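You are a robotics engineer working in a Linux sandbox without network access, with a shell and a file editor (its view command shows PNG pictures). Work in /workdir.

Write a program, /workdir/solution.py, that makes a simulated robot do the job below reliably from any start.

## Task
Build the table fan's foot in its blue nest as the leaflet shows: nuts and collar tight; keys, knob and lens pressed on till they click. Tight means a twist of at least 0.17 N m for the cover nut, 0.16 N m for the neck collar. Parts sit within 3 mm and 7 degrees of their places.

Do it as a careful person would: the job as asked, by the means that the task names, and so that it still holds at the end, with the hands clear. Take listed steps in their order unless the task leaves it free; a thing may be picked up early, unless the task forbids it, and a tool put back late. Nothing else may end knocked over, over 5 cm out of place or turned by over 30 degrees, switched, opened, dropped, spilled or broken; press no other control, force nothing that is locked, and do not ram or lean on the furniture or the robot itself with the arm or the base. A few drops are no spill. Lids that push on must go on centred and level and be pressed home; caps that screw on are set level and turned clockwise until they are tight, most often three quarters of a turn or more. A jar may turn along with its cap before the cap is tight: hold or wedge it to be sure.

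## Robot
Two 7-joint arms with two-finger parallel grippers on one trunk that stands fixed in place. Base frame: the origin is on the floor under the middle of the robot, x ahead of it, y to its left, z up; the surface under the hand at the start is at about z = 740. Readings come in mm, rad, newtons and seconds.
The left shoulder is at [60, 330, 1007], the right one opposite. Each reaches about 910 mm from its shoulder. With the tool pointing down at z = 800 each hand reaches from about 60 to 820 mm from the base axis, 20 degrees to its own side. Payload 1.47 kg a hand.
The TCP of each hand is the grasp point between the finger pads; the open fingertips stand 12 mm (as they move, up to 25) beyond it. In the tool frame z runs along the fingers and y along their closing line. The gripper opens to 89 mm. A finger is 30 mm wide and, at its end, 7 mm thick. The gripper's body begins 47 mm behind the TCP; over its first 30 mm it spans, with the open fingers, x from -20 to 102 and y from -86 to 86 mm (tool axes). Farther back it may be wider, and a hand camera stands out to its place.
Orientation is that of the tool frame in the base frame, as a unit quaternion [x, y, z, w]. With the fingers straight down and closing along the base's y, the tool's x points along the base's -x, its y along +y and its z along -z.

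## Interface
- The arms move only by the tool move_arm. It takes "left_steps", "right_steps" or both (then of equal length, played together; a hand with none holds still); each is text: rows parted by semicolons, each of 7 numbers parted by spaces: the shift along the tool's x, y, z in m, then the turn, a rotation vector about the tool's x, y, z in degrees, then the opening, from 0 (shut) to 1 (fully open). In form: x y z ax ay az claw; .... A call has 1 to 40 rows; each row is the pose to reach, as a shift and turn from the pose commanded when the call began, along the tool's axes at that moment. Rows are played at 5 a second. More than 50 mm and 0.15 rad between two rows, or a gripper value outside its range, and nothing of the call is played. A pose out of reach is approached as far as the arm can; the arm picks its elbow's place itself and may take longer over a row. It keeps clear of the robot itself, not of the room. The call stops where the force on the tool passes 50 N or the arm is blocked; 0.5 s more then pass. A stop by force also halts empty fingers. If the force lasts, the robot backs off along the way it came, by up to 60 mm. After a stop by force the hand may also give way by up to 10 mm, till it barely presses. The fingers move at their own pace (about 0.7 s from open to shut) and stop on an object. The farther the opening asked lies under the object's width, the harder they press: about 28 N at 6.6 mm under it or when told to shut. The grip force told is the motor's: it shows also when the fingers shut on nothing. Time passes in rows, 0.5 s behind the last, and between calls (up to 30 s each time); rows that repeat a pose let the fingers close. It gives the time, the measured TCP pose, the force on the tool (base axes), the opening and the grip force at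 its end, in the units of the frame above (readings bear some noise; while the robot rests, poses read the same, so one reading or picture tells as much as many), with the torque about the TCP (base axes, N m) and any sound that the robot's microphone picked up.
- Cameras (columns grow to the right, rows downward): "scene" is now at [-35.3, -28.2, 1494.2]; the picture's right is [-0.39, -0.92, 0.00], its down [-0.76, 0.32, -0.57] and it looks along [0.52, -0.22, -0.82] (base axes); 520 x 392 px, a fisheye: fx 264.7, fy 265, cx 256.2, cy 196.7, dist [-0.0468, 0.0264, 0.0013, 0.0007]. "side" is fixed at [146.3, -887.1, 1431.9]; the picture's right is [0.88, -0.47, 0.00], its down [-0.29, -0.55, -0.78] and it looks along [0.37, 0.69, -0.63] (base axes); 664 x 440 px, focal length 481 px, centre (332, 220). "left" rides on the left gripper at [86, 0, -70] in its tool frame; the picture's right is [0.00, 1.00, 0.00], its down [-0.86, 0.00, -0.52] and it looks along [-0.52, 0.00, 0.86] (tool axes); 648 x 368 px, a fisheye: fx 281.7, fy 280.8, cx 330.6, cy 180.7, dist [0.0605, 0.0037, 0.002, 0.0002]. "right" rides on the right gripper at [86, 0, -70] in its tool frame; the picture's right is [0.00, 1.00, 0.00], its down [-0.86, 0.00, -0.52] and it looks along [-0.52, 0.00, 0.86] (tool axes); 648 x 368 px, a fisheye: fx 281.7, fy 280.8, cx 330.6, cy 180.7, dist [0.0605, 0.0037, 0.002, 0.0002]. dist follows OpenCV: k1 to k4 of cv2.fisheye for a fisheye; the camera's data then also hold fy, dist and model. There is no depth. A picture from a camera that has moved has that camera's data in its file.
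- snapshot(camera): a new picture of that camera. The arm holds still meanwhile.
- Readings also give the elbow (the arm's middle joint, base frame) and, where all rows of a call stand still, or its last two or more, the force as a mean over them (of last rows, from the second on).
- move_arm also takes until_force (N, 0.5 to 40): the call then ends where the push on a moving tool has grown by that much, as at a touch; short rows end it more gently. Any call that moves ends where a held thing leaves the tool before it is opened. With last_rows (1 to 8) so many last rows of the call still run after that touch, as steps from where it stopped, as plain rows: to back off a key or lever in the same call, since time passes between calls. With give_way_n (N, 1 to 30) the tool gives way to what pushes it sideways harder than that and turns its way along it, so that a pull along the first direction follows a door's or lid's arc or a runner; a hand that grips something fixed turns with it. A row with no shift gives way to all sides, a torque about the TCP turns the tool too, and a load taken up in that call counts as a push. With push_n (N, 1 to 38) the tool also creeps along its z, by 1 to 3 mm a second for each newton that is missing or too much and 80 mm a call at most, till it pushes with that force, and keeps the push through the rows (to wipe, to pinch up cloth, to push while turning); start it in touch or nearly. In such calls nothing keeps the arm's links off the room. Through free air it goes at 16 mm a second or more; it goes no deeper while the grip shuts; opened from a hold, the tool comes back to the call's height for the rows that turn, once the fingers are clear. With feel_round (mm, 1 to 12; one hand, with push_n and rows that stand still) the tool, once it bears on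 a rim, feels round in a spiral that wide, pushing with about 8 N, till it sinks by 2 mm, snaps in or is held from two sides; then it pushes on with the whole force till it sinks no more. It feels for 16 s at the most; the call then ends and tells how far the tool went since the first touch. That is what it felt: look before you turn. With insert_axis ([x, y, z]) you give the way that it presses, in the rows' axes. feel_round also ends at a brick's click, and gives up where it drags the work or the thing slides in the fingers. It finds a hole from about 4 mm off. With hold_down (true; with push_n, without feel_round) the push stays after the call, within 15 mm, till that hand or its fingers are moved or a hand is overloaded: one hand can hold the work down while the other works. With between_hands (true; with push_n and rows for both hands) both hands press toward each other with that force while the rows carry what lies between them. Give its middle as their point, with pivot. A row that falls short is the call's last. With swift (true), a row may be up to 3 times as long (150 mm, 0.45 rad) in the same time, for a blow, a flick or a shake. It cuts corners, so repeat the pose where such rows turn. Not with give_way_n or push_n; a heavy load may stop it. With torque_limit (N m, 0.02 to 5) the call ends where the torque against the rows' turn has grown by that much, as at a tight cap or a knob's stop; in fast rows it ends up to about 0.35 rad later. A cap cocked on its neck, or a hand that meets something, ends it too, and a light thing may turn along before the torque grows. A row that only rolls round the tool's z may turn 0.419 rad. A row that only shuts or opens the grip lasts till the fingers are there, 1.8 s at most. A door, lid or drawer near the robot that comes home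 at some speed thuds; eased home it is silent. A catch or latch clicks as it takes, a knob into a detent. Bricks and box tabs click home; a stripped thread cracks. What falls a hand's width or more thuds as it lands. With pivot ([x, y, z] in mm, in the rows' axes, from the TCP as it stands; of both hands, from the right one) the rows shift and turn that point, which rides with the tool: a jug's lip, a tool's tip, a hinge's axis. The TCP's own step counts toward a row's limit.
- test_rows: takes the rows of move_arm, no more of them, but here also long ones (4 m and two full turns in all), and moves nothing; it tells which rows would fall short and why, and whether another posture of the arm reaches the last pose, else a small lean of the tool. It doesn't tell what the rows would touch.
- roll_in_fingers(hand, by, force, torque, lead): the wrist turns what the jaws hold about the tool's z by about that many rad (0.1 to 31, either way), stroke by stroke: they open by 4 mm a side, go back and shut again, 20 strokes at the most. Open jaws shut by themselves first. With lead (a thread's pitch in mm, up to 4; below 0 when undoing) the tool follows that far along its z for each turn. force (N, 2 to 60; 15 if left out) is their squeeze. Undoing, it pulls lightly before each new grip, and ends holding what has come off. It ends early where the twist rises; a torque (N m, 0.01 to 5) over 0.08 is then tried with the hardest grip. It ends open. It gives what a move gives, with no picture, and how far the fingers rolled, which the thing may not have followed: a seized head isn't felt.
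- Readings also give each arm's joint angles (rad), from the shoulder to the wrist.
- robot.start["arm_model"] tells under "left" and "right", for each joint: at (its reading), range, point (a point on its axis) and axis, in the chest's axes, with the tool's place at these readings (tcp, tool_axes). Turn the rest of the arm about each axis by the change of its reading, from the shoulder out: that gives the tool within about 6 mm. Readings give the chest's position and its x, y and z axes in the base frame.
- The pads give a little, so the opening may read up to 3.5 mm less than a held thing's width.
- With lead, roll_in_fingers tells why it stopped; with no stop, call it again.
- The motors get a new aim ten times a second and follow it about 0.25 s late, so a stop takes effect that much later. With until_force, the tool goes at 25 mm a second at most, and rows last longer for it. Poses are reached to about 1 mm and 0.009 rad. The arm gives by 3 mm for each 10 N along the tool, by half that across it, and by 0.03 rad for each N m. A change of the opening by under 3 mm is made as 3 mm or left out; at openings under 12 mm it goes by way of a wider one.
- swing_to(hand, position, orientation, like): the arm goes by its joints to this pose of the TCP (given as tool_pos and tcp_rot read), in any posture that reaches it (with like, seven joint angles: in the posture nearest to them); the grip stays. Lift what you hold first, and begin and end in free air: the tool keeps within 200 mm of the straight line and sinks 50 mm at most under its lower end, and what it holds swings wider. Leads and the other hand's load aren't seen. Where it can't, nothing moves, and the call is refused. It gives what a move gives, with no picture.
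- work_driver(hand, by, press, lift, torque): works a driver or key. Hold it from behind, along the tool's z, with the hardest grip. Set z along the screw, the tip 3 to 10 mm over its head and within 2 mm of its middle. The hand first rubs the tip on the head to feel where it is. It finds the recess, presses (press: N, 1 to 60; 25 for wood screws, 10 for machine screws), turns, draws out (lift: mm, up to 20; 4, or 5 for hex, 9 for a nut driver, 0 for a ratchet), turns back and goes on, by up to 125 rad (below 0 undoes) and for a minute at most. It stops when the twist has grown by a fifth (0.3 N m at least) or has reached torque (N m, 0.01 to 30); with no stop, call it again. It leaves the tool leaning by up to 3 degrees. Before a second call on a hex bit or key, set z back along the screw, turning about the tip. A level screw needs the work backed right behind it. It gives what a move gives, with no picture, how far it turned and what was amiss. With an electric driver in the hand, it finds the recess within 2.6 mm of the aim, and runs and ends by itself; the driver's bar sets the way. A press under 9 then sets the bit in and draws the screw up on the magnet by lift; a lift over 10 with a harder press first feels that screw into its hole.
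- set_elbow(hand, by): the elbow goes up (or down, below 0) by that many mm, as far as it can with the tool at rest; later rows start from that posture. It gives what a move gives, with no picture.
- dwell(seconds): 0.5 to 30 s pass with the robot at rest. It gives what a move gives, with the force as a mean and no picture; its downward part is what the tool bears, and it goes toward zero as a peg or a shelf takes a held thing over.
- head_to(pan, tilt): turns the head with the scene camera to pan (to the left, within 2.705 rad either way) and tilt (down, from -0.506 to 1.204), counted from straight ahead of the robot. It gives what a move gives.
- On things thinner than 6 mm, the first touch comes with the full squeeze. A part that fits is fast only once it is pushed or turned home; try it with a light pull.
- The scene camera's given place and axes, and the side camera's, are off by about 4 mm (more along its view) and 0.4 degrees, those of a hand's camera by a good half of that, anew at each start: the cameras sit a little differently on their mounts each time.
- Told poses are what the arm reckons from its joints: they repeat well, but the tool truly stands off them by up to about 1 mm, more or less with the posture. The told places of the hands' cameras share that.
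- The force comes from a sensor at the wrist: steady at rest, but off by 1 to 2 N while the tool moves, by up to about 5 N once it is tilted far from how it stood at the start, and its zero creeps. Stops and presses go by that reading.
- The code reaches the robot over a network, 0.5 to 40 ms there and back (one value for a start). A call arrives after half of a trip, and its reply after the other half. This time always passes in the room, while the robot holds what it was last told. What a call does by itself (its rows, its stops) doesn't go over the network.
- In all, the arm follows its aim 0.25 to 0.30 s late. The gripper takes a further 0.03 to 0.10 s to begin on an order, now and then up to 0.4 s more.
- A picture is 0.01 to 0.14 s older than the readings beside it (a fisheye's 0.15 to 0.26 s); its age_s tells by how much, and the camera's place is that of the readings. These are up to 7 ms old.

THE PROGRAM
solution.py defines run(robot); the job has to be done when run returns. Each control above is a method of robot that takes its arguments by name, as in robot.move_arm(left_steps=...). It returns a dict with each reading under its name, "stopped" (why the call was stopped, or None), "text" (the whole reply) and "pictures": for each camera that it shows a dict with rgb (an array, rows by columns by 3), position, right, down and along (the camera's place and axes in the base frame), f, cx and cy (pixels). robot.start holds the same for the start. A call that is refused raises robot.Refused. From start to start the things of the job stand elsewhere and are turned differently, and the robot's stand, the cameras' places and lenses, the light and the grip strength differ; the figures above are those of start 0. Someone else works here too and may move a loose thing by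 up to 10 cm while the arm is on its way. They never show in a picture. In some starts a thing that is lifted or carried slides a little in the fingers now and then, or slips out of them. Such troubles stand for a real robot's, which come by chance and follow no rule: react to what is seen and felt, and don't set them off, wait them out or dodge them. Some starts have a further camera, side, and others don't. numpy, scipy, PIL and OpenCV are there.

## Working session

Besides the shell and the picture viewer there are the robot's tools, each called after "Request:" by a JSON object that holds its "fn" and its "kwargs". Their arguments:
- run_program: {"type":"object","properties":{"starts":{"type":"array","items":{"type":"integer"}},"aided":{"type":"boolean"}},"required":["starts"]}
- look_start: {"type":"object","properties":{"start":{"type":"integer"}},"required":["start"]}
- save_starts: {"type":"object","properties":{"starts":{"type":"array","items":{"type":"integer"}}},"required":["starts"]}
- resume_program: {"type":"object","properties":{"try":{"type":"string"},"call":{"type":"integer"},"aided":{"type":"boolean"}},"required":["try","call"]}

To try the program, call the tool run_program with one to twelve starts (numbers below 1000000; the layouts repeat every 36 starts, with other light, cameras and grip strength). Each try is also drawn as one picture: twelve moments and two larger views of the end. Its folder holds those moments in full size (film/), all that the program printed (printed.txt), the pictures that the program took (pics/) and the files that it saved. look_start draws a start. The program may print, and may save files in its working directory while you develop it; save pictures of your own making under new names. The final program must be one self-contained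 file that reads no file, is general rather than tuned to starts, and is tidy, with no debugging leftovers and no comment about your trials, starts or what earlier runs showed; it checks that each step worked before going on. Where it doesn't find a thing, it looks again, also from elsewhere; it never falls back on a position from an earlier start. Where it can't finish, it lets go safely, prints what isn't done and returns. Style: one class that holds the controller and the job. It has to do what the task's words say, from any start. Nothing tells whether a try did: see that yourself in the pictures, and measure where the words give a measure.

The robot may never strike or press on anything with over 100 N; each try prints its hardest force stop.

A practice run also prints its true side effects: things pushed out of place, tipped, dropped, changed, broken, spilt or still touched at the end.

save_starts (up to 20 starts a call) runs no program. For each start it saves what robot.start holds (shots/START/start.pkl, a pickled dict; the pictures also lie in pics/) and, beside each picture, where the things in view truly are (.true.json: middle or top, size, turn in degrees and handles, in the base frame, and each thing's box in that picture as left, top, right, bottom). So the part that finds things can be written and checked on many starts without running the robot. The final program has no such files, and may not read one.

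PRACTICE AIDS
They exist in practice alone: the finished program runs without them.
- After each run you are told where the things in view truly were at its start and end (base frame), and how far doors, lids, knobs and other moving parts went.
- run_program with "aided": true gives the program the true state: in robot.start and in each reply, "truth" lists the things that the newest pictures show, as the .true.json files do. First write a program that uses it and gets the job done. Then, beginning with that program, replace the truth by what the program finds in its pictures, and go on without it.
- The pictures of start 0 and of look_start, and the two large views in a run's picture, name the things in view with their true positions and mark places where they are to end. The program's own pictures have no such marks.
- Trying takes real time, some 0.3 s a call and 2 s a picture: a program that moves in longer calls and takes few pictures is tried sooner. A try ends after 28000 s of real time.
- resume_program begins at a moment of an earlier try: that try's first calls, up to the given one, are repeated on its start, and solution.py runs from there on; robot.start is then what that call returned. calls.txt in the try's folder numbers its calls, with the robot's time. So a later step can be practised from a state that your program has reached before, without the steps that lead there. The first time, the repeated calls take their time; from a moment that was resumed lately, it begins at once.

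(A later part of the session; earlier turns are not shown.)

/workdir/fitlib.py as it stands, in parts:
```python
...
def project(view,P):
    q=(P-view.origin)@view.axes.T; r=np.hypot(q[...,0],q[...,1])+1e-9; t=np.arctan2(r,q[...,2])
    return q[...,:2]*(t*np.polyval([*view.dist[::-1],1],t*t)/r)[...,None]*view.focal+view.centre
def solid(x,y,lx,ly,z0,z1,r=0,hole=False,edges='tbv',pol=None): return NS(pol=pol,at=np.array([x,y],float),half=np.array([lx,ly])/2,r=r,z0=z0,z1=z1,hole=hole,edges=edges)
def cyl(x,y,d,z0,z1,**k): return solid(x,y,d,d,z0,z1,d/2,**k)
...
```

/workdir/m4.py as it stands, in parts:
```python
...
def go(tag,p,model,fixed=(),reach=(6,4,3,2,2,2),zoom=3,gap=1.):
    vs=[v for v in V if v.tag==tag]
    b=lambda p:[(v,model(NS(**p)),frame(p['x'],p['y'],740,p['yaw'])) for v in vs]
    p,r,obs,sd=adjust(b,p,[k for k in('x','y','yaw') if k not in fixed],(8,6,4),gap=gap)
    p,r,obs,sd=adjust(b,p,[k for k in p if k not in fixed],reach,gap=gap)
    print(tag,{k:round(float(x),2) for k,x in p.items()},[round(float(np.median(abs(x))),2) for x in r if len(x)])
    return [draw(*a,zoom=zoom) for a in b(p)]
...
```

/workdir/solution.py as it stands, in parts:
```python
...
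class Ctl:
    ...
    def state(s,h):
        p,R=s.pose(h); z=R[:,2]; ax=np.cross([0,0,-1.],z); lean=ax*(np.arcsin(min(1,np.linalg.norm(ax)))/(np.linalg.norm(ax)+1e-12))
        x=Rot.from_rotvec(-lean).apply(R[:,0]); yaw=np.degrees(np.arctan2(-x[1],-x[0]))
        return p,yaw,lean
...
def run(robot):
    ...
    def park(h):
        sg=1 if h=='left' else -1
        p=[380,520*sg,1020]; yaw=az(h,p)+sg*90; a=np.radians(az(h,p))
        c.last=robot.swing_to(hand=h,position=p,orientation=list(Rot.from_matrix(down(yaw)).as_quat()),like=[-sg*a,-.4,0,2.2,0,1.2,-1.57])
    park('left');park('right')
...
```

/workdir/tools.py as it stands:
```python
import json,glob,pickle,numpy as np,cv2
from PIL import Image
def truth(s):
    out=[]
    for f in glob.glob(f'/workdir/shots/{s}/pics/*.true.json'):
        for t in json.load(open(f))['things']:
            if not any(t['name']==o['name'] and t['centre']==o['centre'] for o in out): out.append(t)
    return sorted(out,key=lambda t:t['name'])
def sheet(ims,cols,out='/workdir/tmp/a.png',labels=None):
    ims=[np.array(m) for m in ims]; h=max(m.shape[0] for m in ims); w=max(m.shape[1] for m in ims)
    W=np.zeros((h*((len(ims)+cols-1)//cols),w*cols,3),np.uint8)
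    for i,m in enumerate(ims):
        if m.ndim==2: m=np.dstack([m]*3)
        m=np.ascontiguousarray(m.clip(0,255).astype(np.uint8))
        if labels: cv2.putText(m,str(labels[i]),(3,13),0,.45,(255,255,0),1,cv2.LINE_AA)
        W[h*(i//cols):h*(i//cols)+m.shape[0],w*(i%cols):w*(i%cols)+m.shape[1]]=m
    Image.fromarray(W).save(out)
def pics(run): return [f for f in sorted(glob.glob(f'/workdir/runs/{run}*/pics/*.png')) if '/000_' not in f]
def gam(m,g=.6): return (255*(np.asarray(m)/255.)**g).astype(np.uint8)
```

View /workdir/tmp/a.png

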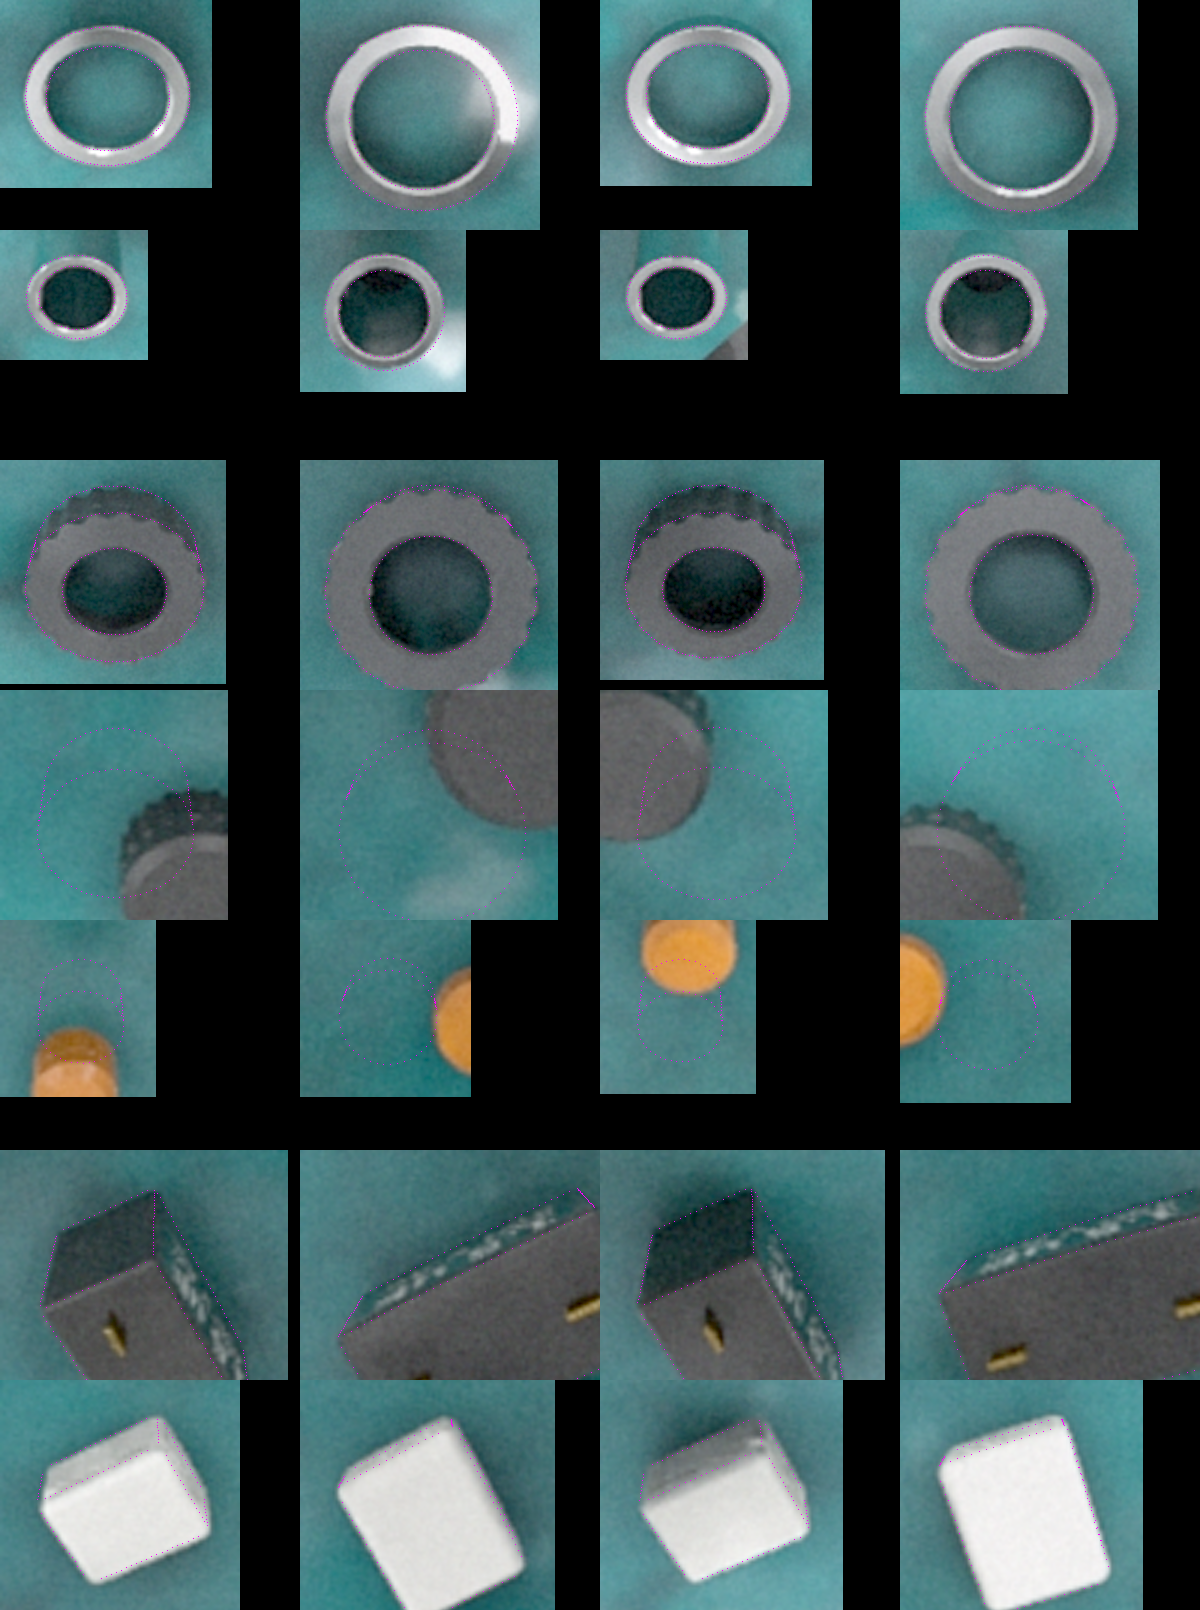

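View /workdir/tmp/b.png

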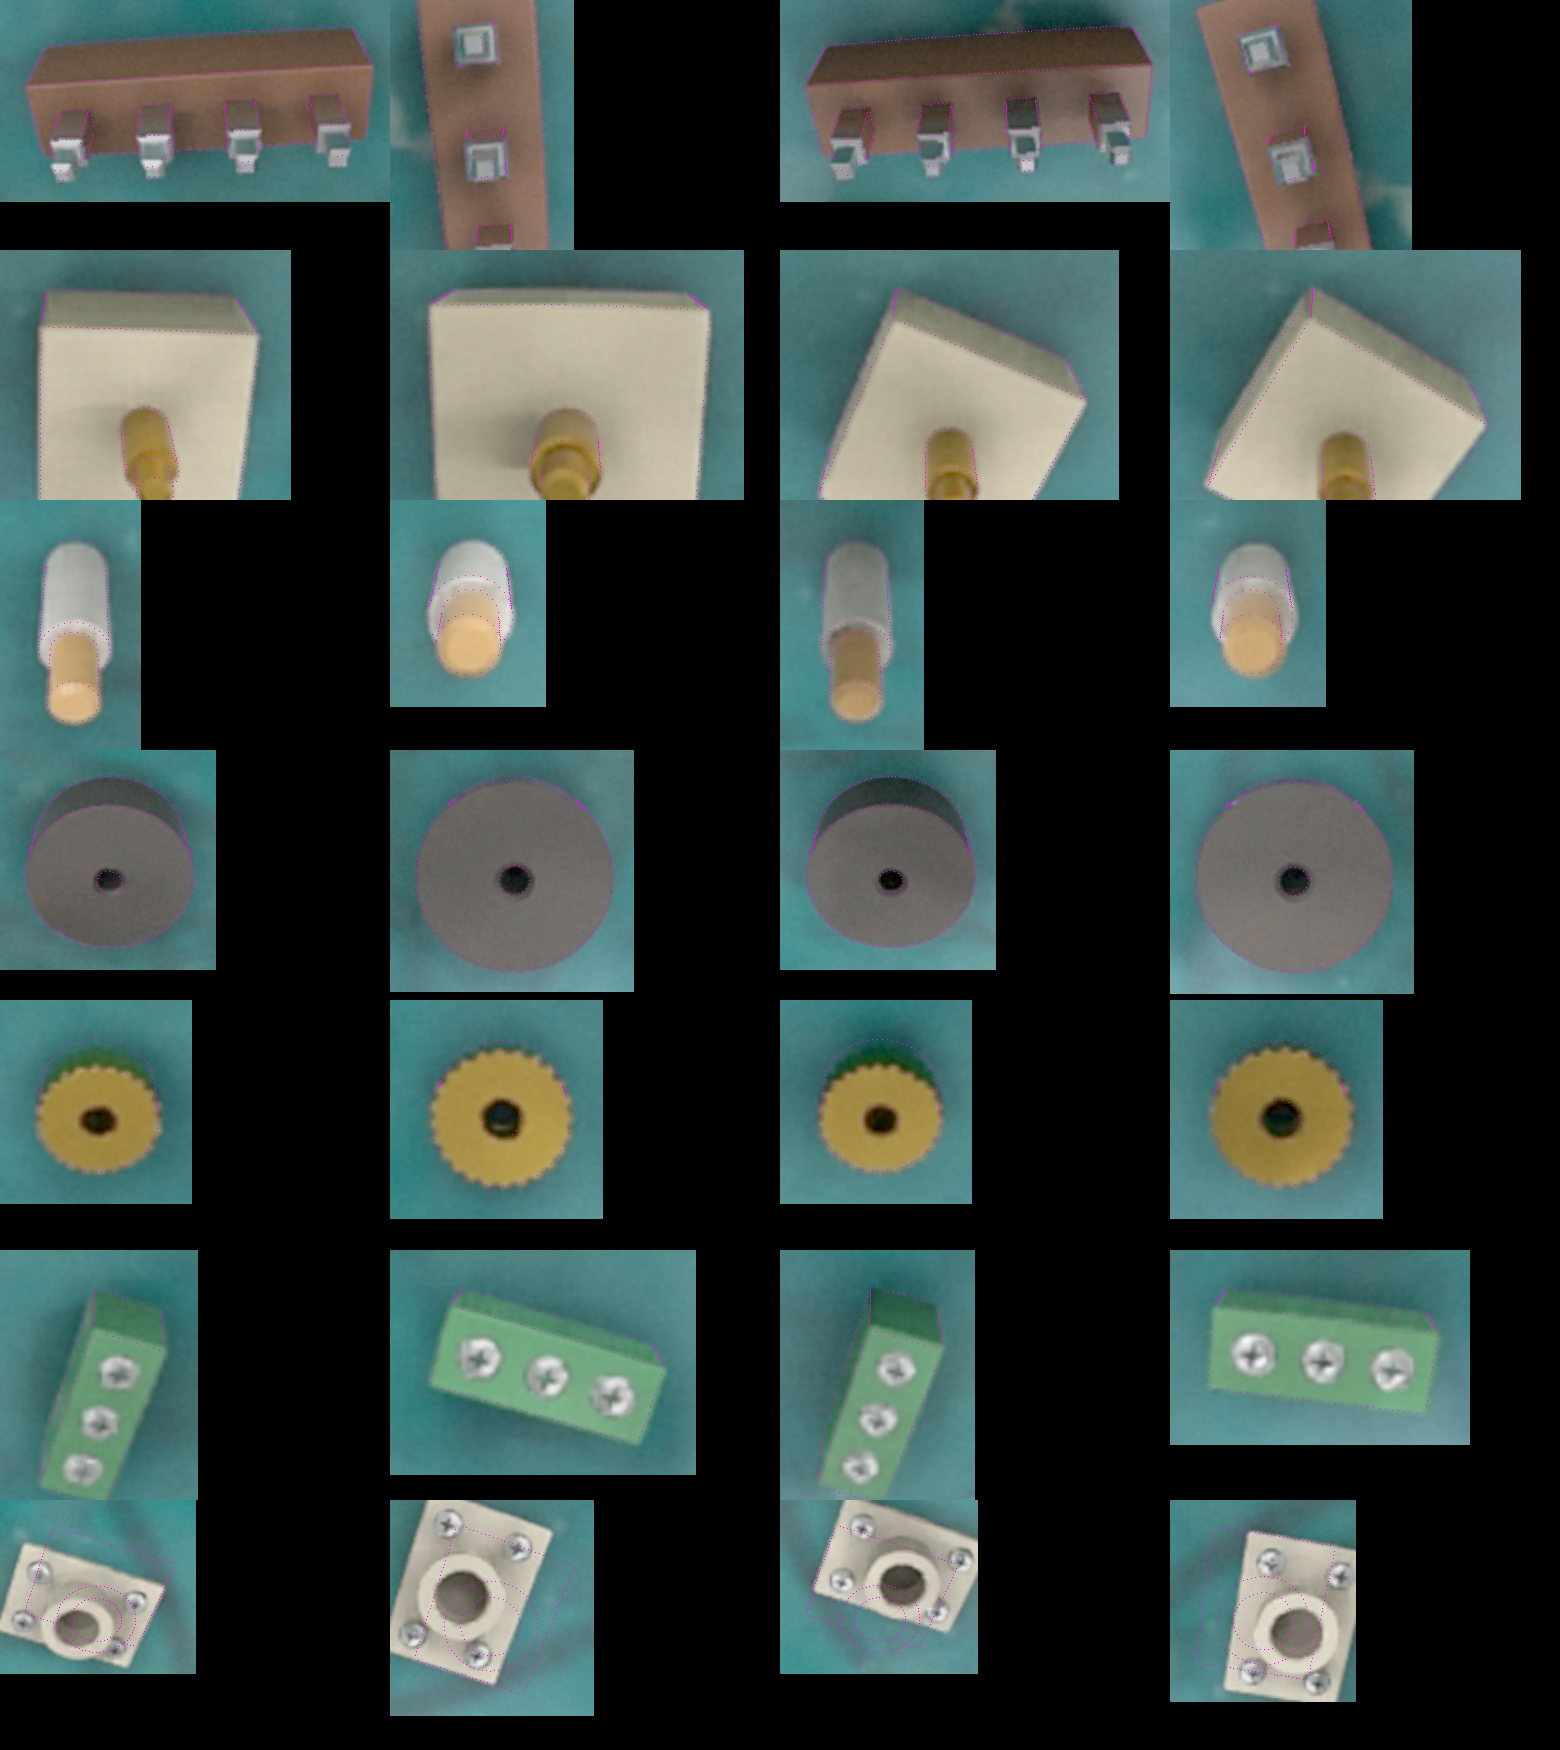

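```bash
cd /workdir; cat > m6.py <<'E'
from m4 import *
import geo
def init(tag,fn,z):
    out=[]
    for v in V:
        if v.tag==tag:
            g=np.stack(np.meshgrid(np.arange(-50,50,.5),np.arange(-50,50,.5)),-1)+fn[0]
            uv=project(v,np.dstack([g,np.full(g.shape[:2],740.+z)])).astype(np.float32); m=fn[1](cv2.remap(v.smooth,uv[...,0],uv[...,1],1)); out.append(m)
    m=np.all(out,0); return g[m].mean(0)
k=init('knob',([555,-535],lambda c:c[...,0]>.75*c[...,1]),15); l=init('lens',([683,-378],lambda c:c[...,0]>1.2*c[...,1]),11); print(k,l)
A=go('knob',dict(x=k[0],y=k[1],yaw=0,o=28,h=16),lambda q:[cyl(0,0,q.o,0,q.h)],['yaw'])
A+=go('lens',dict(x=l[0],y=l[1],yaw=0,o=15,h=12),lambda q:[cyl(0,0,q.o,0,q.h)],['yaw'])
A+=go('socket',dict(x=581,y=268,yaw=0,l=30,w=42,h=3,o=20,i=13,th=15),lambda q:[solid(0,0,q.l,q.w,0,q.h,edges='t'),cyl(0,0,q.o,q.h,q.th,edges='t'),cyl(0,0,q.i,q.h,q.th,hole=True,edges='t',pol=(-1,-1,-1))],zoom=2)
sheet([m[:250,:270] for m in A],4)
for tag,c in dict(knob=(*k,15),lens=(*l,11),ring=(412+19,-543.3,7),tube=(393.4+11,-438.2,70),collar=(415+17,-272,16),cap=(685,-111,26),key=(403,-136,14),switch=(699,136,24),timer=(721+10,-2,26),lamp=(536,108,46),weight=(533,175,20),nut=(443,98,12),term=(377,48,17),cover=(554,-400,38),base=(535,-165,16)).items():
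    print(tag,[tuple(int(x) for x in v.smooth[tuple(project(v,np.array(c)+[0,0,740]).astype(int)[::-1].clip(0,367))]) for v in V if v.tag==tag][:4])
E
python3 m6.py
```

```text
[ 574.94628099 -540.53741965] [ 692.35875706 -386.58403955]
knob {'x': 575.03, 'y': -540.68, 'yaw': 0.0, 'o': 27.99, 'h': 15.14} [0.27, 0.34, 0.26, 0.29]
lens {'x': 692.35, 'y': -386.73, 'yaw': 0.0, 'o': 15.14, 'h': 10.99} [0.34, 0.33, 0.26, 0.18]
socket {'x': 585.47, 'y': 270.07, 'yaw': -0.06, 'l': 31.92, 'w': 43.9, 'h': 2.86, 'o': 20.77, 'i': 13.04, 'th': 14.12} [0.24, 0.13, 0.12, 0.39]
knob [(48, 49, 49), (43, 42, 43), (53, 54, 54), (46, 47, 48)]
lens [(192, 107, 46), (178, 95, 26), (204, 109, 27), (202, 108, 29)]
ring [(139, 145, 143), (237, 235, 235), (163, 165, 167), (78, 82, 82)]
tube [(169, 174, 173), (121, 126, 128), (139, 142, 143), (103, 110, 111)]
collar [(54, 58, 59), (61, 65, 66), (48, 50, 54), (72, 74, 80)]
cap [(42, 42, 42), (36, 36, 37), (50, 49, 51), (36, 36, 35)]
key [(215, 214, 210), (204, 204, 200), (210, 210, 206), (233, 233, 229)]
switch [(66, 46, 34), (67, 44, 32), (70, 50, 42), (60, 41, 30)]
timer [(159, 149, 121), (140, 130, 104), (133, 125, 98), (128, 120, 94)]
lamp [(196, 145, 85), (204, 150, 85), (150, 109, 62), (174, 127, 71)]
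weight [(52, 49, 46), (57, 54, 51), (51, 49, 46), (64, 61, 57)]
nut [(115, 87, 25), (127, 97, 29), (122, 93, 29), (104, 79, 22)]
term [(101, 120, 106), (69, 130, 82), (65, 116, 75), (62, 107, 72)]
cover [(236, 236, 229), (244, 241, 237), (227, 225, 216), (223, 219, 215)]
base [(68, 71, 73), (95, 97, 100), (75, 78, 81), (77, 78, 82)]
```

View /workdir/tmp/a.png

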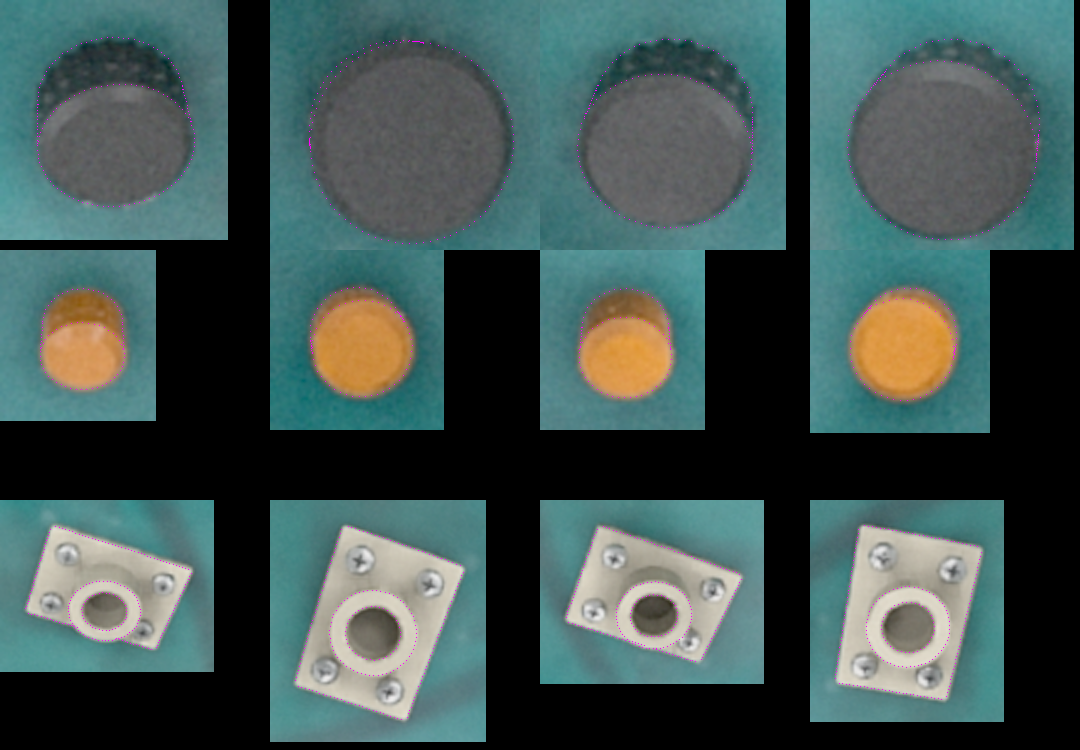

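```bash
cd /workdir; mkdir -p src; cat > src/a_geometry.py <<'E'
"""Builds the table fan's foot in its nest, in the order of the leaflet.

Lengths are in mm and angles in degrees; poses are 4 x 4 matrices. Things are modelled as sets of
upright prisms, found by their colours and measured by fitting their edges to the pictures of the
hand cameras, which are first calibrated on the nest.
"""
from types import SimpleNamespace as Record

import cv2
import numpy as np
from scipy.spatial.transform import Rotation


# ---------------------------------------------------------------------------------------- frames

def twist(move):
    """The pose of a shift (three numbers) and a rotation vector (three more)."""
    pose = np.eye(4)
    pose[:3, 3] = move[:3]
    pose[:3, :3] = cv2.Rodrigues(np.radians(np.array(move[3:6], float)))[0]
    return pose


def untwist(pose):
    return np.r_[pose[:3, 3], Rotation.from_matrix(pose[:3, :3]).as_rotvec(degrees=True)]


def frame(x=0.0, y=0.0, z=0.0, yaw=0.0):
    return twist([x, y, z, 0, 0, yaw])


def tool_frame(position, heading, lean=0.0):
    """Fingers down, the camera's side toward heading, the fingertips leant toward that side."""
    return frame(*position, heading) @ np.diag([1.0, -1, -1, 1]) @ twist([0, 0, 0, 0, lean, 0])


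def at_height(pose, z):
    return frame(z=z - pose[2, 3]) @ pose


def carry(pose, points):
    return np.asarray(points, float) @ pose[:3, :3].T + pose[:3, 3]


def yaw_of(pose):
    return np.degrees(np.arctan2(pose[1, 0], pose[0, 0]))


def wrap(angle, period=360):
    return (angle + period / 2) % period - period / 2


def apart(a, b):
    """The level distance between two poses."""
    return np.hypot(*(a[:2, 3] - b[:2, 3]))


inverse = np.linalg.inv


# ---------------------------------------------------------------------------------------- shapes

LIGHTER, DARKER = (0.6, 0.6, 0.6), (-0.6, -0.6, -0.6)
REDDER, LESS_RED, BLUER = (1, 0, 0), (-1, 0, 0), (0, -0.7, 1.2)


def box(length, width, foot, top, at=(0, 0), corner=0, hole=False, edges='tfs', step=(0, 0, 0)):
    """An upright prism, or a hole of that form.

    edges names those that show in pictures: the top's, the foot's and the sides'. step is the way
    in which the colour changes inward over them, where that is known.
    """
    return Record(half=np.array([length, width]) / 2, foot=foot, top=top, at=np.array(at, float),
                  corner=corner, hole=hole, edges=edges, step=step)


def disc(diameter, foot, top, **more):
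    return box(diameter, diameter, foot, top, corner=diameter / 2, **more)


def bore(diameter, foot, top, step=DARKER, **more):
    return disc(diameter, foot, top, hole=True, edges='t', step=step, **more)


def side_distance(prism, points):
    """How far points lie outside the prism's outline; below zero within it."""
    d = np.abs(points[..., :2] - prism.at) - prism.half + prism.corner
    return (np.hypot(np.maximum(d[..., 0], 0), np.maximum(d[..., 1], 0))
            + np.minimum(np.maximum(d[..., 0], d[..., 1]), 0) - prism.corner)


def within(shape, points, skin=0.15):
    inside = np.zeros(points.shape[:-1], bool)
    z = points[..., 2]
    for prism in shape:
        grown = skin if prism.hole else -skin
        hit = (z > prism.foot - skin) & (z < prism.top + grown)
        hit[hit] = side_distance(prism, points[hit]) < grown
        inside = inside & ~hit if prism.hole else inside | hit
    return inside


def outline(prism, gap):
    """Points round the prism and the outward normals there."""
    points, normals = [], []
    core = prism.half - prism.corner
    for k, sign in enumerate(([1, 1], [-1, 1], [-1, -1], [1, -1])):
        if prism.corner > 1.5:
            count = int(np.ceil(prism.corner * np.pi / 2 / gap))
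            angle = (k + (np.arange(count) + 0.5) / count) * np.pi / 2
            normals.append(np.c_[np.cos(angle), np.sin(angle)])
            points.append(core * sign + prism.corner * normals[-1])
        reach = core[k % 2] - 0.75
        if reach > 0:
            normal = np.array([[0, 1], [-1, 0], [0, -1], [1, 0]][k])
            along = np.linspace(-reach, reach, int(2 * reach / gap) + 2)
            points.append(normal * prism.half + along[:, None] * np.abs(normal[::-1]))
            normals.append(np.tile(normal, (len(along), 1)))
    return np.vstack(points) + prism.at, np.vstack(normals)


def edges_of(shape, eye, gap):
    """Rows of a point on an edge, the edge's direction there and the colour step over it."""
    rows = []

    def add(xy, z, direction, step):
        count = max(np.size(z), len(np.atleast_2d(xy)))
        rows.append(np.hstack([np.broadcast_to(xy, (count, 2)), np.broadcast_to(z, count)[:, None],
                               np.broadcast_to(direction, (count, 3)), np.tile(step, (count, 1))]))

    for prism in shape:
        xy, normal = outline(prism, gap)
        tangent = np.c_[-normal[:, 1], normal[:, 0], np.zeros(len(xy))]
        if 't' in prism.edges:
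            add(xy, prism.top, tangent, prism.step)
        if 'f' in prism.edges:
            add(xy, prism.foot, -tangent, prism.step)
        if 's' in prism.edges:
            view = eye[:2] - prism.at
            if (prism.half == prism.corner).all():
                spread = np.arccos(min(1, prism.corner / np.hypot(*view)))
                angle = np.arctan2(view[1], view[0]) + np.array([spread, -spread])
                corners = prism.corner * np.c_[np.cos(angle), np.sin(angle)]
            else:
                corners = (prism.half - 0.3 * prism.corner) * [[1, 1], [-1, 1], [-1, -1], [1, -1]]
            for corner in corners:
                up = np.sign(corner[1] * view[0] - corner[0] * view[1])
                add(corner + prism.at, np.arange(prism.foot + 1.5, prism.top - 1, gap), (0, 0, up),
                    prism.step)
    return np.vstack(rows)


def in_sight(points, eye, things):
    """Which points none of the things, pairs of a shape and its pose, hides from the eye."""
    way = eye - points
    way /= np.linalg.norm(way, axis=1)[:, None]
    depths = np.r_[np.geomspace(0.8, 12, 9), np.arange(16, 190, 4.5)]
    probes = points[:, None] + way[:, None] * depths[:, None]
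    free = np.ones(len(points), bool)
    for shape, pose in things:
        free[free] = ~within(shape, carry(inverse(pose), probes[free])).any(1)
    return free

E
cat > src/b_models.py <<'E'

# ------------------------------------------------------------------------------------- the robot

HANDS = ('left', 'right')
SHOULDER = {'left': np.array([60.0, 330, 1007]), 'right': np.array([60.0, -330, 1007])}
CAMERA = np.array([86.0, 0, -70])   # in the tool frame
FULL_OPENING = 89.0
MOST_SWING = 155                    # of the camera's side from straight outward: the wrist's range


def azimuth(hand, position):
    return np.degrees(np.arctan2(position[1] - SHOULDER[hand][1], position[0] - SHOULDER[hand][0]))


def swing_of(hand, tool):
    return wrap(yaw_of(tool) - azimuth(hand, tool[:3, 3]))


def spare_reach(hand, tool):
    """How much farther the arm could stretch in this pose."""
    wrist = tool[:3, 3] - 246.7 * tool[:3, 2] - SHOULDER[hand]
    along = wrist @ tool[:3, 2]
    return 649 - np.hypot(along, np.linalg.norm(wrist - along * tool[:3, 2]) - 76)


def reaches(hand, tool):
    return spare_reach(hand, tool) > 7 and abs(swing_of(hand, tool)) < MOST_SWING


def tip_depth(opening):
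    """How far the fingertips stand beyond the TCP: their links swing on an arc."""
    return np.sqrt(55 ** 2 - (opening / 2 - 9) ** 2) - 29.8


def finger_shape(opening, margin=0.0):
    """The two fingers with their links, in the tool frame."""
    tip = tip_depth(opening)
    return [box(width + 2 * margin, thickness + 2 * margin, tip - upper, tip - lower + margin,
                at=(0, side * (opening + thickness) / 2), edges='')
            for side in (1, -1)
            for width, thickness, lower, upper in ((30, 7, 0, 17), (32, 13, 16, 41),
                                                   (38, 22, 40, 53), (38, 36, 52, 76))]


def hand_points(opening):
    """Points on the hand's surface in the tool frame: fingers, body and camera."""
    body = [box(122, 172, -77, -47, at=(41, 0)), box(170, 120, -160, -75, at=(35, 0))]
    points = []
    for prism, gap in [(p, 4) for p in finger_shape(opening)] + [(p, 12) for p in body]:
        xy = outline(prism, gap)[0]
        points += [np.c_[xy, np.full(len(xy), z)] for z in np.linspace(prism.foot, prism.top, 3)]
    return np.vstack(points)


# ------------------------------------------------------------------------------------ the things
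# The nest's frame lies on the bench under its middle: x to the right and y to the rear, as the
# leaflet draws it. A part's frame lies under the middle of its foot.

PLATE, DECK = 16.0, 54.0            # the tops of the base plate and of the fitted cover
STUDS = ((-68, 36), (68, 36))
LAMP_AT, TIMER_AT, SWITCH_AT, NECK_AT = (8, -4), (62, -36), (-34, -42), (0, 38)
CAPACITOR_AT, TERMINAL_AT = (0, 38), (-52, -6)
LAMP_SEAT_TOP = 28.0
STEMS = (-33, -11, 11, 33)


def fence(length, width, at):
    return [box(length + 6.7, width + 6.7, PLATE, 24, at=at, edges='t', step=LIGHTER),
            box(length + 2.5, width + 2.5, PLATE, 24, at=at, hole=True, edges='t', step=DARKER)]


NEST = [box(246, 165, 0, 9, edges=''),
        box(224.8, 165, 0, 15, edges='t', step=(0, 0, 1.2)),
        box(199.8, 139.6, 0, 15.2, corner=10, edges='t', step=(0.8, 0, -1))]
BASE = (NEST + fence(38, 20, CAPACITOR_AT) + fence(36, 14, TERMINAL_AT) + fence(92, 24, SWITCH_AT)
        + fence(40, 40, TIMER_AT)
        + [disc(19.2, PLATE, LAMP_SEAT_TOP, at=LAMP_AT, edges='t', step=LIGHTER),
           bore(13, PLATE, LAMP_SEAT_TOP, at=LAMP_AT)]
        + [disc(6, PLATE, 63.5, at=at, edges='') for at in STUDS]
        + [disc(6.4, 9, 10, at=(x, y), edges='t', step=REDDER)
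           for x in (-121, 121) for y in (-77, 77)])

E
cat > src/c_vision.py <<'E'

# -------------------------------------------------------------------------------------- pictures

def make_view(picture, tool=None, opening=FULL_OPENING):
    """A picture with its camera; for a hand's camera also the tool's pose and its fingers."""
    u, _, v = np.linalg.svd(np.array([picture['right'], picture['down'], picture['along']]).T)
    pose = np.eye(4)
    pose[:3, :3], pose[:3, 3] = u @ v, picture['position']
    return Record(colour=cv2.GaussianBlur(picture['rgb'].astype(np.float32), (0, 0), 0.7),
                  pose=pose, tool=tool, opening=opening,
                  focal=np.array([picture['f'], picture['fy']]),
                  centre=np.array([picture['cx'], picture['cy']]), dist=np.array(picture['dist']))


def remounted(view, mount):
    return Record(**{**vars(view), 'pose': view.pose @ mount})


def project(view, points):
    q = (points - view.pose[:3, 3]) @ view.pose[:3, :3]
    radius = np.hypot(q[..., 0], q[..., 1]) + 1e-9
    angle = np.arctan2(radius, q[..., 2])
    bent = angle * np.polyval([*view.dist[::-1], 1], angle * angle)
    return q[..., :2] * (bent / radius)[..., None] * view.focal + view.centre


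def in_picture(view, pixels):
    rows, columns = view.colour.shape[:2]
    last = rows - (3 if view.tool is None else 32)
    return ((pixels[..., 1] > 2) & (pixels[..., 1] < last)
            & (np.linalg.norm(pixels - view.centre, axis=-1) < 0.46 * columns))


def sample(image, pixels):
    pixels = pixels.astype(np.float32)
    return cv2.remap(image, pixels[..., 0], pixels[..., 1], cv2.INTER_LINEAR)


def level_grid(middle, half, z, gap):
    """Points of a level plane; the columns run along x and the rows along y."""
    x, y = (m + np.arange(-int(h / gap), int(h / gap) + 1) * gap for m, h in zip(middle, half))
    return np.dstack([*np.meshgrid(x, y), np.full((len(y), len(x)), z)])


def find_edges(view, pixels, normals, steps, reach):
    """Along each normal, the offset and the strength of the best edge within reach."""
    along = np.arange(-reach - 1, reach + 1.01, 0.5)
    lines = pixels[:, None] + along[:, None] * normals[:, None]
    beside = (normals[:, ::-1] * [-1.2, 1.2])[:, None]
    profile = sum(sample(view.colour, lines + k * beside) for k in (-1, 0, 1)) / 3
    change = profile[:, 2:] - profile[:, :-2]
    slope = np.where(steps.any(1)[:, None], np.maximum((change * steps[:, None]).sum(2), 0),
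                     np.linalg.norm(change, axis=2))
    before, here, after = slope[:, :-2], slope[:, 1:-1], slope[:, 2:]
    peaks = here * ((here > before) & (here >= after))
    best = np.arange(len(pixels)), (peaks * np.exp(-2 * (along[2:-2] / reach) ** 2)).argmax(1)
    bend = np.minimum(before[best] - 2 * here[best] + after[best], -1e-6)
    shift = np.clip(0.25 * (before[best] - after[best]) / bend, -0.25, 0.25)
    return along[2:-2][best[1]] + shift, peaks[best]


def fit(views, shape, pose, slack, searches=(4, 2.5, 2), others=(), mount_slack=(0,) * 6, gap=1.5):
    """Moves a shape, and the camera on its mount, till the shape's edges lie on those in the views.

    slack and mount_slack tell how far each of the six freedoms is likely to be off, searches how
    many pixels wide each round looks, and others what may hide the shape. The result's match is
    the share of the edge points that found an edge at their place.
    """
    slack = np.array([*slack, *mount_slack], float)
    free = np.flatnonzero(slack)
    move = np.zeros(12)
    seen = []
    for view in views:
        eye = view.pose[:3, 3]
        rows = edges_of(shape, carry(inverse(pose), eye), gap)
        rows = rows[in_picture(view, project(view, carry(pose, rows[:, :3])))]
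        things = [(shape, pose), (finger_shape(view.opening, 0.8), view.tool), *others]
        rows = rows[in_sight(carry(pose, rows[:, :3]), eye, things)]
        if len(rows):
            seen.append((view, rows))
    if not seen:
        return Record(pose=pose, move=move[:6], mount=np.eye(4), match=0.0, points=0)

    def pixels_at(move, nudge=0.0):
        placed, mount = pose @ twist(move[:6]), twist(move[6:])
        return [project(remounted(view, mount), carry(placed, rows[:, :3] + nudge * rows[:, 3:6]))
                for view, rows in seen]

    for reach in (*searches, 2):
        pixels, normals, offsets, weights = pixels_at(move), [], [], []
        for (view, rows), here, ahead in zip(seen, pixels, pixels_at(move, 0.1)):
            way = ahead - here
            normals.append(way[:, ::-1] * [1, -1] / (np.linalg.norm(way, axis=1)[:, None] + 1e-9))
            offset, strength = find_edges(view, here, normals[-1], rows[:, 6:], reach)
            offsets.append(offset)
            weights.append(np.clip((strength - 1.5) / 8, 0, 1))
        pixels, normals = np.vstack(pixels), np.vstack(normals)
        offsets, weights = np.hstack(offsets), np.hstack(weights)
        slopes = np.array([((np.vstack(pixels_at(move + 0.01 * np.eye(12)[k])) - pixels)
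                            * normals).sum(1) / 0.01 for k in free]).T
        step = np.zeros(len(free))
        for scale in (0.8, 0.5, 0.3, 0.2, 0.2):
            trust = weights / (1 + ((offsets - slopes @ step) / (scale * reach)) ** 2)
            step = np.linalg.solve(slopes.T @ (slopes * trust[:, None]) + np.diag(slack[free] ** -2),
                                   slopes.T @ (trust * offsets) - move[free] / slack[free] ** 2)
        move[free] += step
    on_edge = np.sqrt(weights) * np.exp(-((offsets - slopes @ step) / 1.0) ** 2)
    return Record(pose=pose @ twist(move[:6]), move=move[:6], mount=twist(move[6:]),
                  match=on_edge.mean(), points=len(on_edge))


def find_nest(view, z):
    """The pose of the blue frame in a view that shows the whole of it, or None."""
    gap = 1.5
    grid = level_grid((600, 0), (400, 500), z + 12, gap)
    pixels = project(view, grid)
    red, green, blue = cv2.split(sample(view.colour, pixels))
    mask = (blue > 1.25 * green) & (blue > 1.4 * red) & (blue > 35) & in_picture(view, pixels)
    mask = cv2.morphologyEx(mask.astype(np.uint8), cv2.MORPH_CLOSE, np.ones((3, 3)))
    for contour in cv2.findContours(mask, cv2.RETR_EXTERNAL, cv2.CHAIN_APPROX_SIMPLE)[0]:
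        middle, size, angle = cv2.minAreaRect(contour)
        if abs(max(size) * gap - 250) < 30 and abs(min(size) * gap - 172) < 25:
            yaw = angle if size[0] > size[1] else angle + 90
            return frame(*(grid[0, 0, :2] + gap * np.array(middle)), z, wrap(yaw + 90, 180) - 90)
    return None

E
cat > src/e_job.py <<'E'

# --------------------------------------------------------------------------------------- the job

class FanFootBuilder:
    """Controls the two arms and does the job."""

    def __init__(self, robot):
        self.robot = robot
        self.state = robot.start
        self.opening = {hand: robot.start[f'{hand}_grip_width'] for hand in HANDS}
        self.mount = {hand: np.eye(4) for hand in HANDS}
        self.nest = {}
        self.active = None

    def tool(self, hand):
        pose = np.eye(4)
        pose[:3, :3] = Rotation.from_quat(self.state[f'{hand}_tcp_rot']).as_matrix()
        pose[:3, 3] = self.state[f'{hand}_tool_pos']
        return pose

    def width(self, hand):
        return self.state[f'{hand}_grip_width']

    def play(self, hand, moves, **options):
        """Plays rows of shifts and turns in the tool's axes."""
        claw = np.clip(self.opening[hand] / FULL_OPENING, 0, 1)
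        rows = [[*np.divide(move[:3], 1000), *move[3:], claw] for move in moves]
        text = ';'.join(' '.join(f'{number:.5f}' for number in row) for row in rows)
        self.state = self.robot.move_arm(**{f'{hand}_steps': text}, **options)
        return self.state['stopped']

    def move(self, hand, goal, pace=40.0, rest=0, **options):
        """Goes straight to a pose, turning the way round that the wrist allows."""
        while True:
            start = self.tool(hand)
            a, b = (azimuth(hand, p[:3, 3]) + swing_of(hand, p) for p in (start, goal))
            level = frame(yaw=-a) @ start
            tilt = untwist(inverse(level) @ frame(yaw=-b) @ goal)[3:]
            shift = goal[:3, 3] - start[:3, 3]
            count = int(max(np.linalg.norm(shift) / pace, (abs(b - a) + np.linalg.norm(tilt)) / 8)) + 1
            moves = []
            for share in np.arange(1, count + 1) / count:
                pose = frame(yaw=a + share * (b - a)) @ level @ twist([0, 0, 0, *share * tilt])
                pose[:3, 3] = start[:3, 3] + share * shift
                moves.append(untwist(inverse(start) @ pose))
            if count + rest <= 40:
                return self.play(hand, moves + moves[-1:] * rest, **options)
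            if self.play(hand, moves[:min(40, count // 2)], **options):
                return self.state['stopped']

    def swing(self, hand, goal):
        """Goes to a pose by the joints, into the posture with the elbow straight up."""
        side = 1 if hand == 'left' else -1
        like = [-side * np.radians(azimuth(hand, goal[:3, 3])), 0, 0, 2, 0, 1,
                side * np.radians(swing_of(hand, goal))]
        self.state = self.robot.swing_to(
            hand=hand, position=goal[:3, 3].tolist(), like=like,
            orientation=Rotation.from_matrix(goal[:3, :3]).as_quat().tolist())

    def park(self, hand):
        position = [380, 1.6 * SHOULDER[hand][1], 1020]
        self.swing(hand, tool_frame(position, azimuth(hand, position)))

    def picture(self, hand):
        picture = self.robot.snapshot(camera=hand)['pictures'][hand]
        return remounted(make_view(picture, self.tool(hand), self.width(hand)), self.mount[hand])

    def picture_from(self, hand, eye, heading, lean=0.0):
        tool = tool_frame((0, 0, 0), heading, lean)
        tool[:3, 3] = eye - carry(tool, CAMERA)
        self.move(hand, tool, rest=3)
        return self.picture(hand)

    def calibrate(self, hand, nest):
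        """Finds the nest as this arm reckons it, and how the camera sits on its mount."""
        views = []
        outward = azimuth(hand, nest[:3, 3])
        self.opening[hand] = FULL_OPENING
        for swing, out, back in ((-100, -10, 70), (0, -70, 70), (0, 40, 70), (100, -10, 70), (140, -70, 50)):
            eye = carry(frame(*nest[:3, 3], outward) @ frame(out, 0, 200, swing), [back, 0, 0])
            views.append(self.picture_from(hand, eye, outward + swing))
        loose = dict(slack=(10, 10, 2, 0, 0, 5), mount_slack=(2, 2, 2, 0.3, 0.3, 0.3), gap=3)
        first = fit(views, NEST, nest, searches=(16, 12, 8, 5), **loose)
        nest = first.pose
        seat = carry(nest, [*LAMP_AT, LAMP_SEAT_TOP + tip_depth(0)])
        touch = tool_frame(seat, outward + 90)
        self.opening[hand] = 0
        self.move(hand, frame(z=70) @ touch)
        self.move(hand, frame(z=7) @ touch, rest=1)
        self.move(hand, frame(z=-8) @ touch, pace=1, until_force=3)
        nest = frame(z=self.tool(hand)[2, 3] - seat[2]) @ nest
        self.move(hand, frame(z=70) @ touch)
        views = [remounted(view, first.mount) for view in views]
        second = fit(views, BASE, nest, **{**loose, 'slack': (10, 10, 0, 0, 0, 5)}, searches=(6, 4, 3, 2))
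        self.mount[hand], self.nest[hand] = first.mount @ second.mount, second.pose
        print(hand, untwist(first.pose).round(2), round(first.match, 2), untwist(second.pose).round(2), round(second.match, 2), untwist(self.mount[hand]).round(2))

    def survey(self, hand):
        side = 1 if hand == 'left' else -1
        x, y, z = self.nest[hand][:3, 3]
        self.opening[hand] = FULL_OPENING
        stations = ((-30, 10), (50, 22), (80, 36))
        return [self.picture_from(hand, np.array([x + ahead, y + side * aside, z + 310]), 0, lean)
                for aside, row in ((140, stations), (390, stations[::-1])) for ahead, lean in row]

    def build(self):
        for hand in HANDS:
            self.park(hand)
        self.robot.head_to(pan=0, tilt=0.95)
        self.robot.dwell(seconds=0.5)
        nest = find_nest(make_view(self.robot.snapshot(camera='scene')['pictures']['scene']), 740)
        print(untwist(nest))
        for hand in HANDS:
            self.calibrate(hand, nest)
            self.views = self.survey(hand)
            self.park(hand)


def run(robot):
    FanFootBuilder(robot).build()
E
cat > src/z_debug.py <<'E'


import pickle as _pickle, time as _time
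np.set_printoptions(suppress=True, linewidth=200)
_log = []
_picture, _play = FanFootBuilder.picture, FanFootBuilder.play
def _pic(self, hand):
    import sys
    v = _picture(self, hand)
    f = sys._getframe(1); names = []
    while f and len(names) < 4:
        names.append(f.f_code.co_name); f = f.f_back
    _log.append(dict({k: x for k, x in vars(v).items() if k != 'colour'}, hand=hand, where=names, time=self.state['time_s'], step=getattr(self, '_step', None), held=getattr(self, '_held', None)))
    return v
def _pl(self, hand, moves, **o):
    r = _play(self, hand, moves, **o)
    for l in self.state['text'].split('\n'):
        if not l.startswith(('time_s', 'left_', 'right_', 'chest', 'head pan', 'left joints', 'right joints')) and 'as much as was asked' not in l: print('   >>', self.state['time_s'], l[:330])
    return r
FanFootBuilder.picture, FanFootBuilder.play = _pic, _pl
def run(robot):
    b = FanFootBuilder(robot); t = _time.time()
    try:
        b.build()
    finally:
        _pickle.dump(dict(log=_log, nest=b.nest, mount=b.mount), open('log.pkl', 'wb')); print('real', round(_time.time() - t), 'cpu', round(_time.process_time()))
E
cat > mk.sh <<'E'
#!/bin/bash
# mk.sh [final] [extra file]: builds lib.py and solution.py from src/
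cd /workdir; cat src/[a-e]_*.py > lib.py
if [ "$1" = final ]; then cp lib.py solution.py; else cat lib.py src/z_debug.py $1 > solution.py; fi
python3 -c "import ast;ast.parse(open('solution.py').read())"
E
chmod +x mk.sh; ./mk.sh
```

```text
(no output)
```

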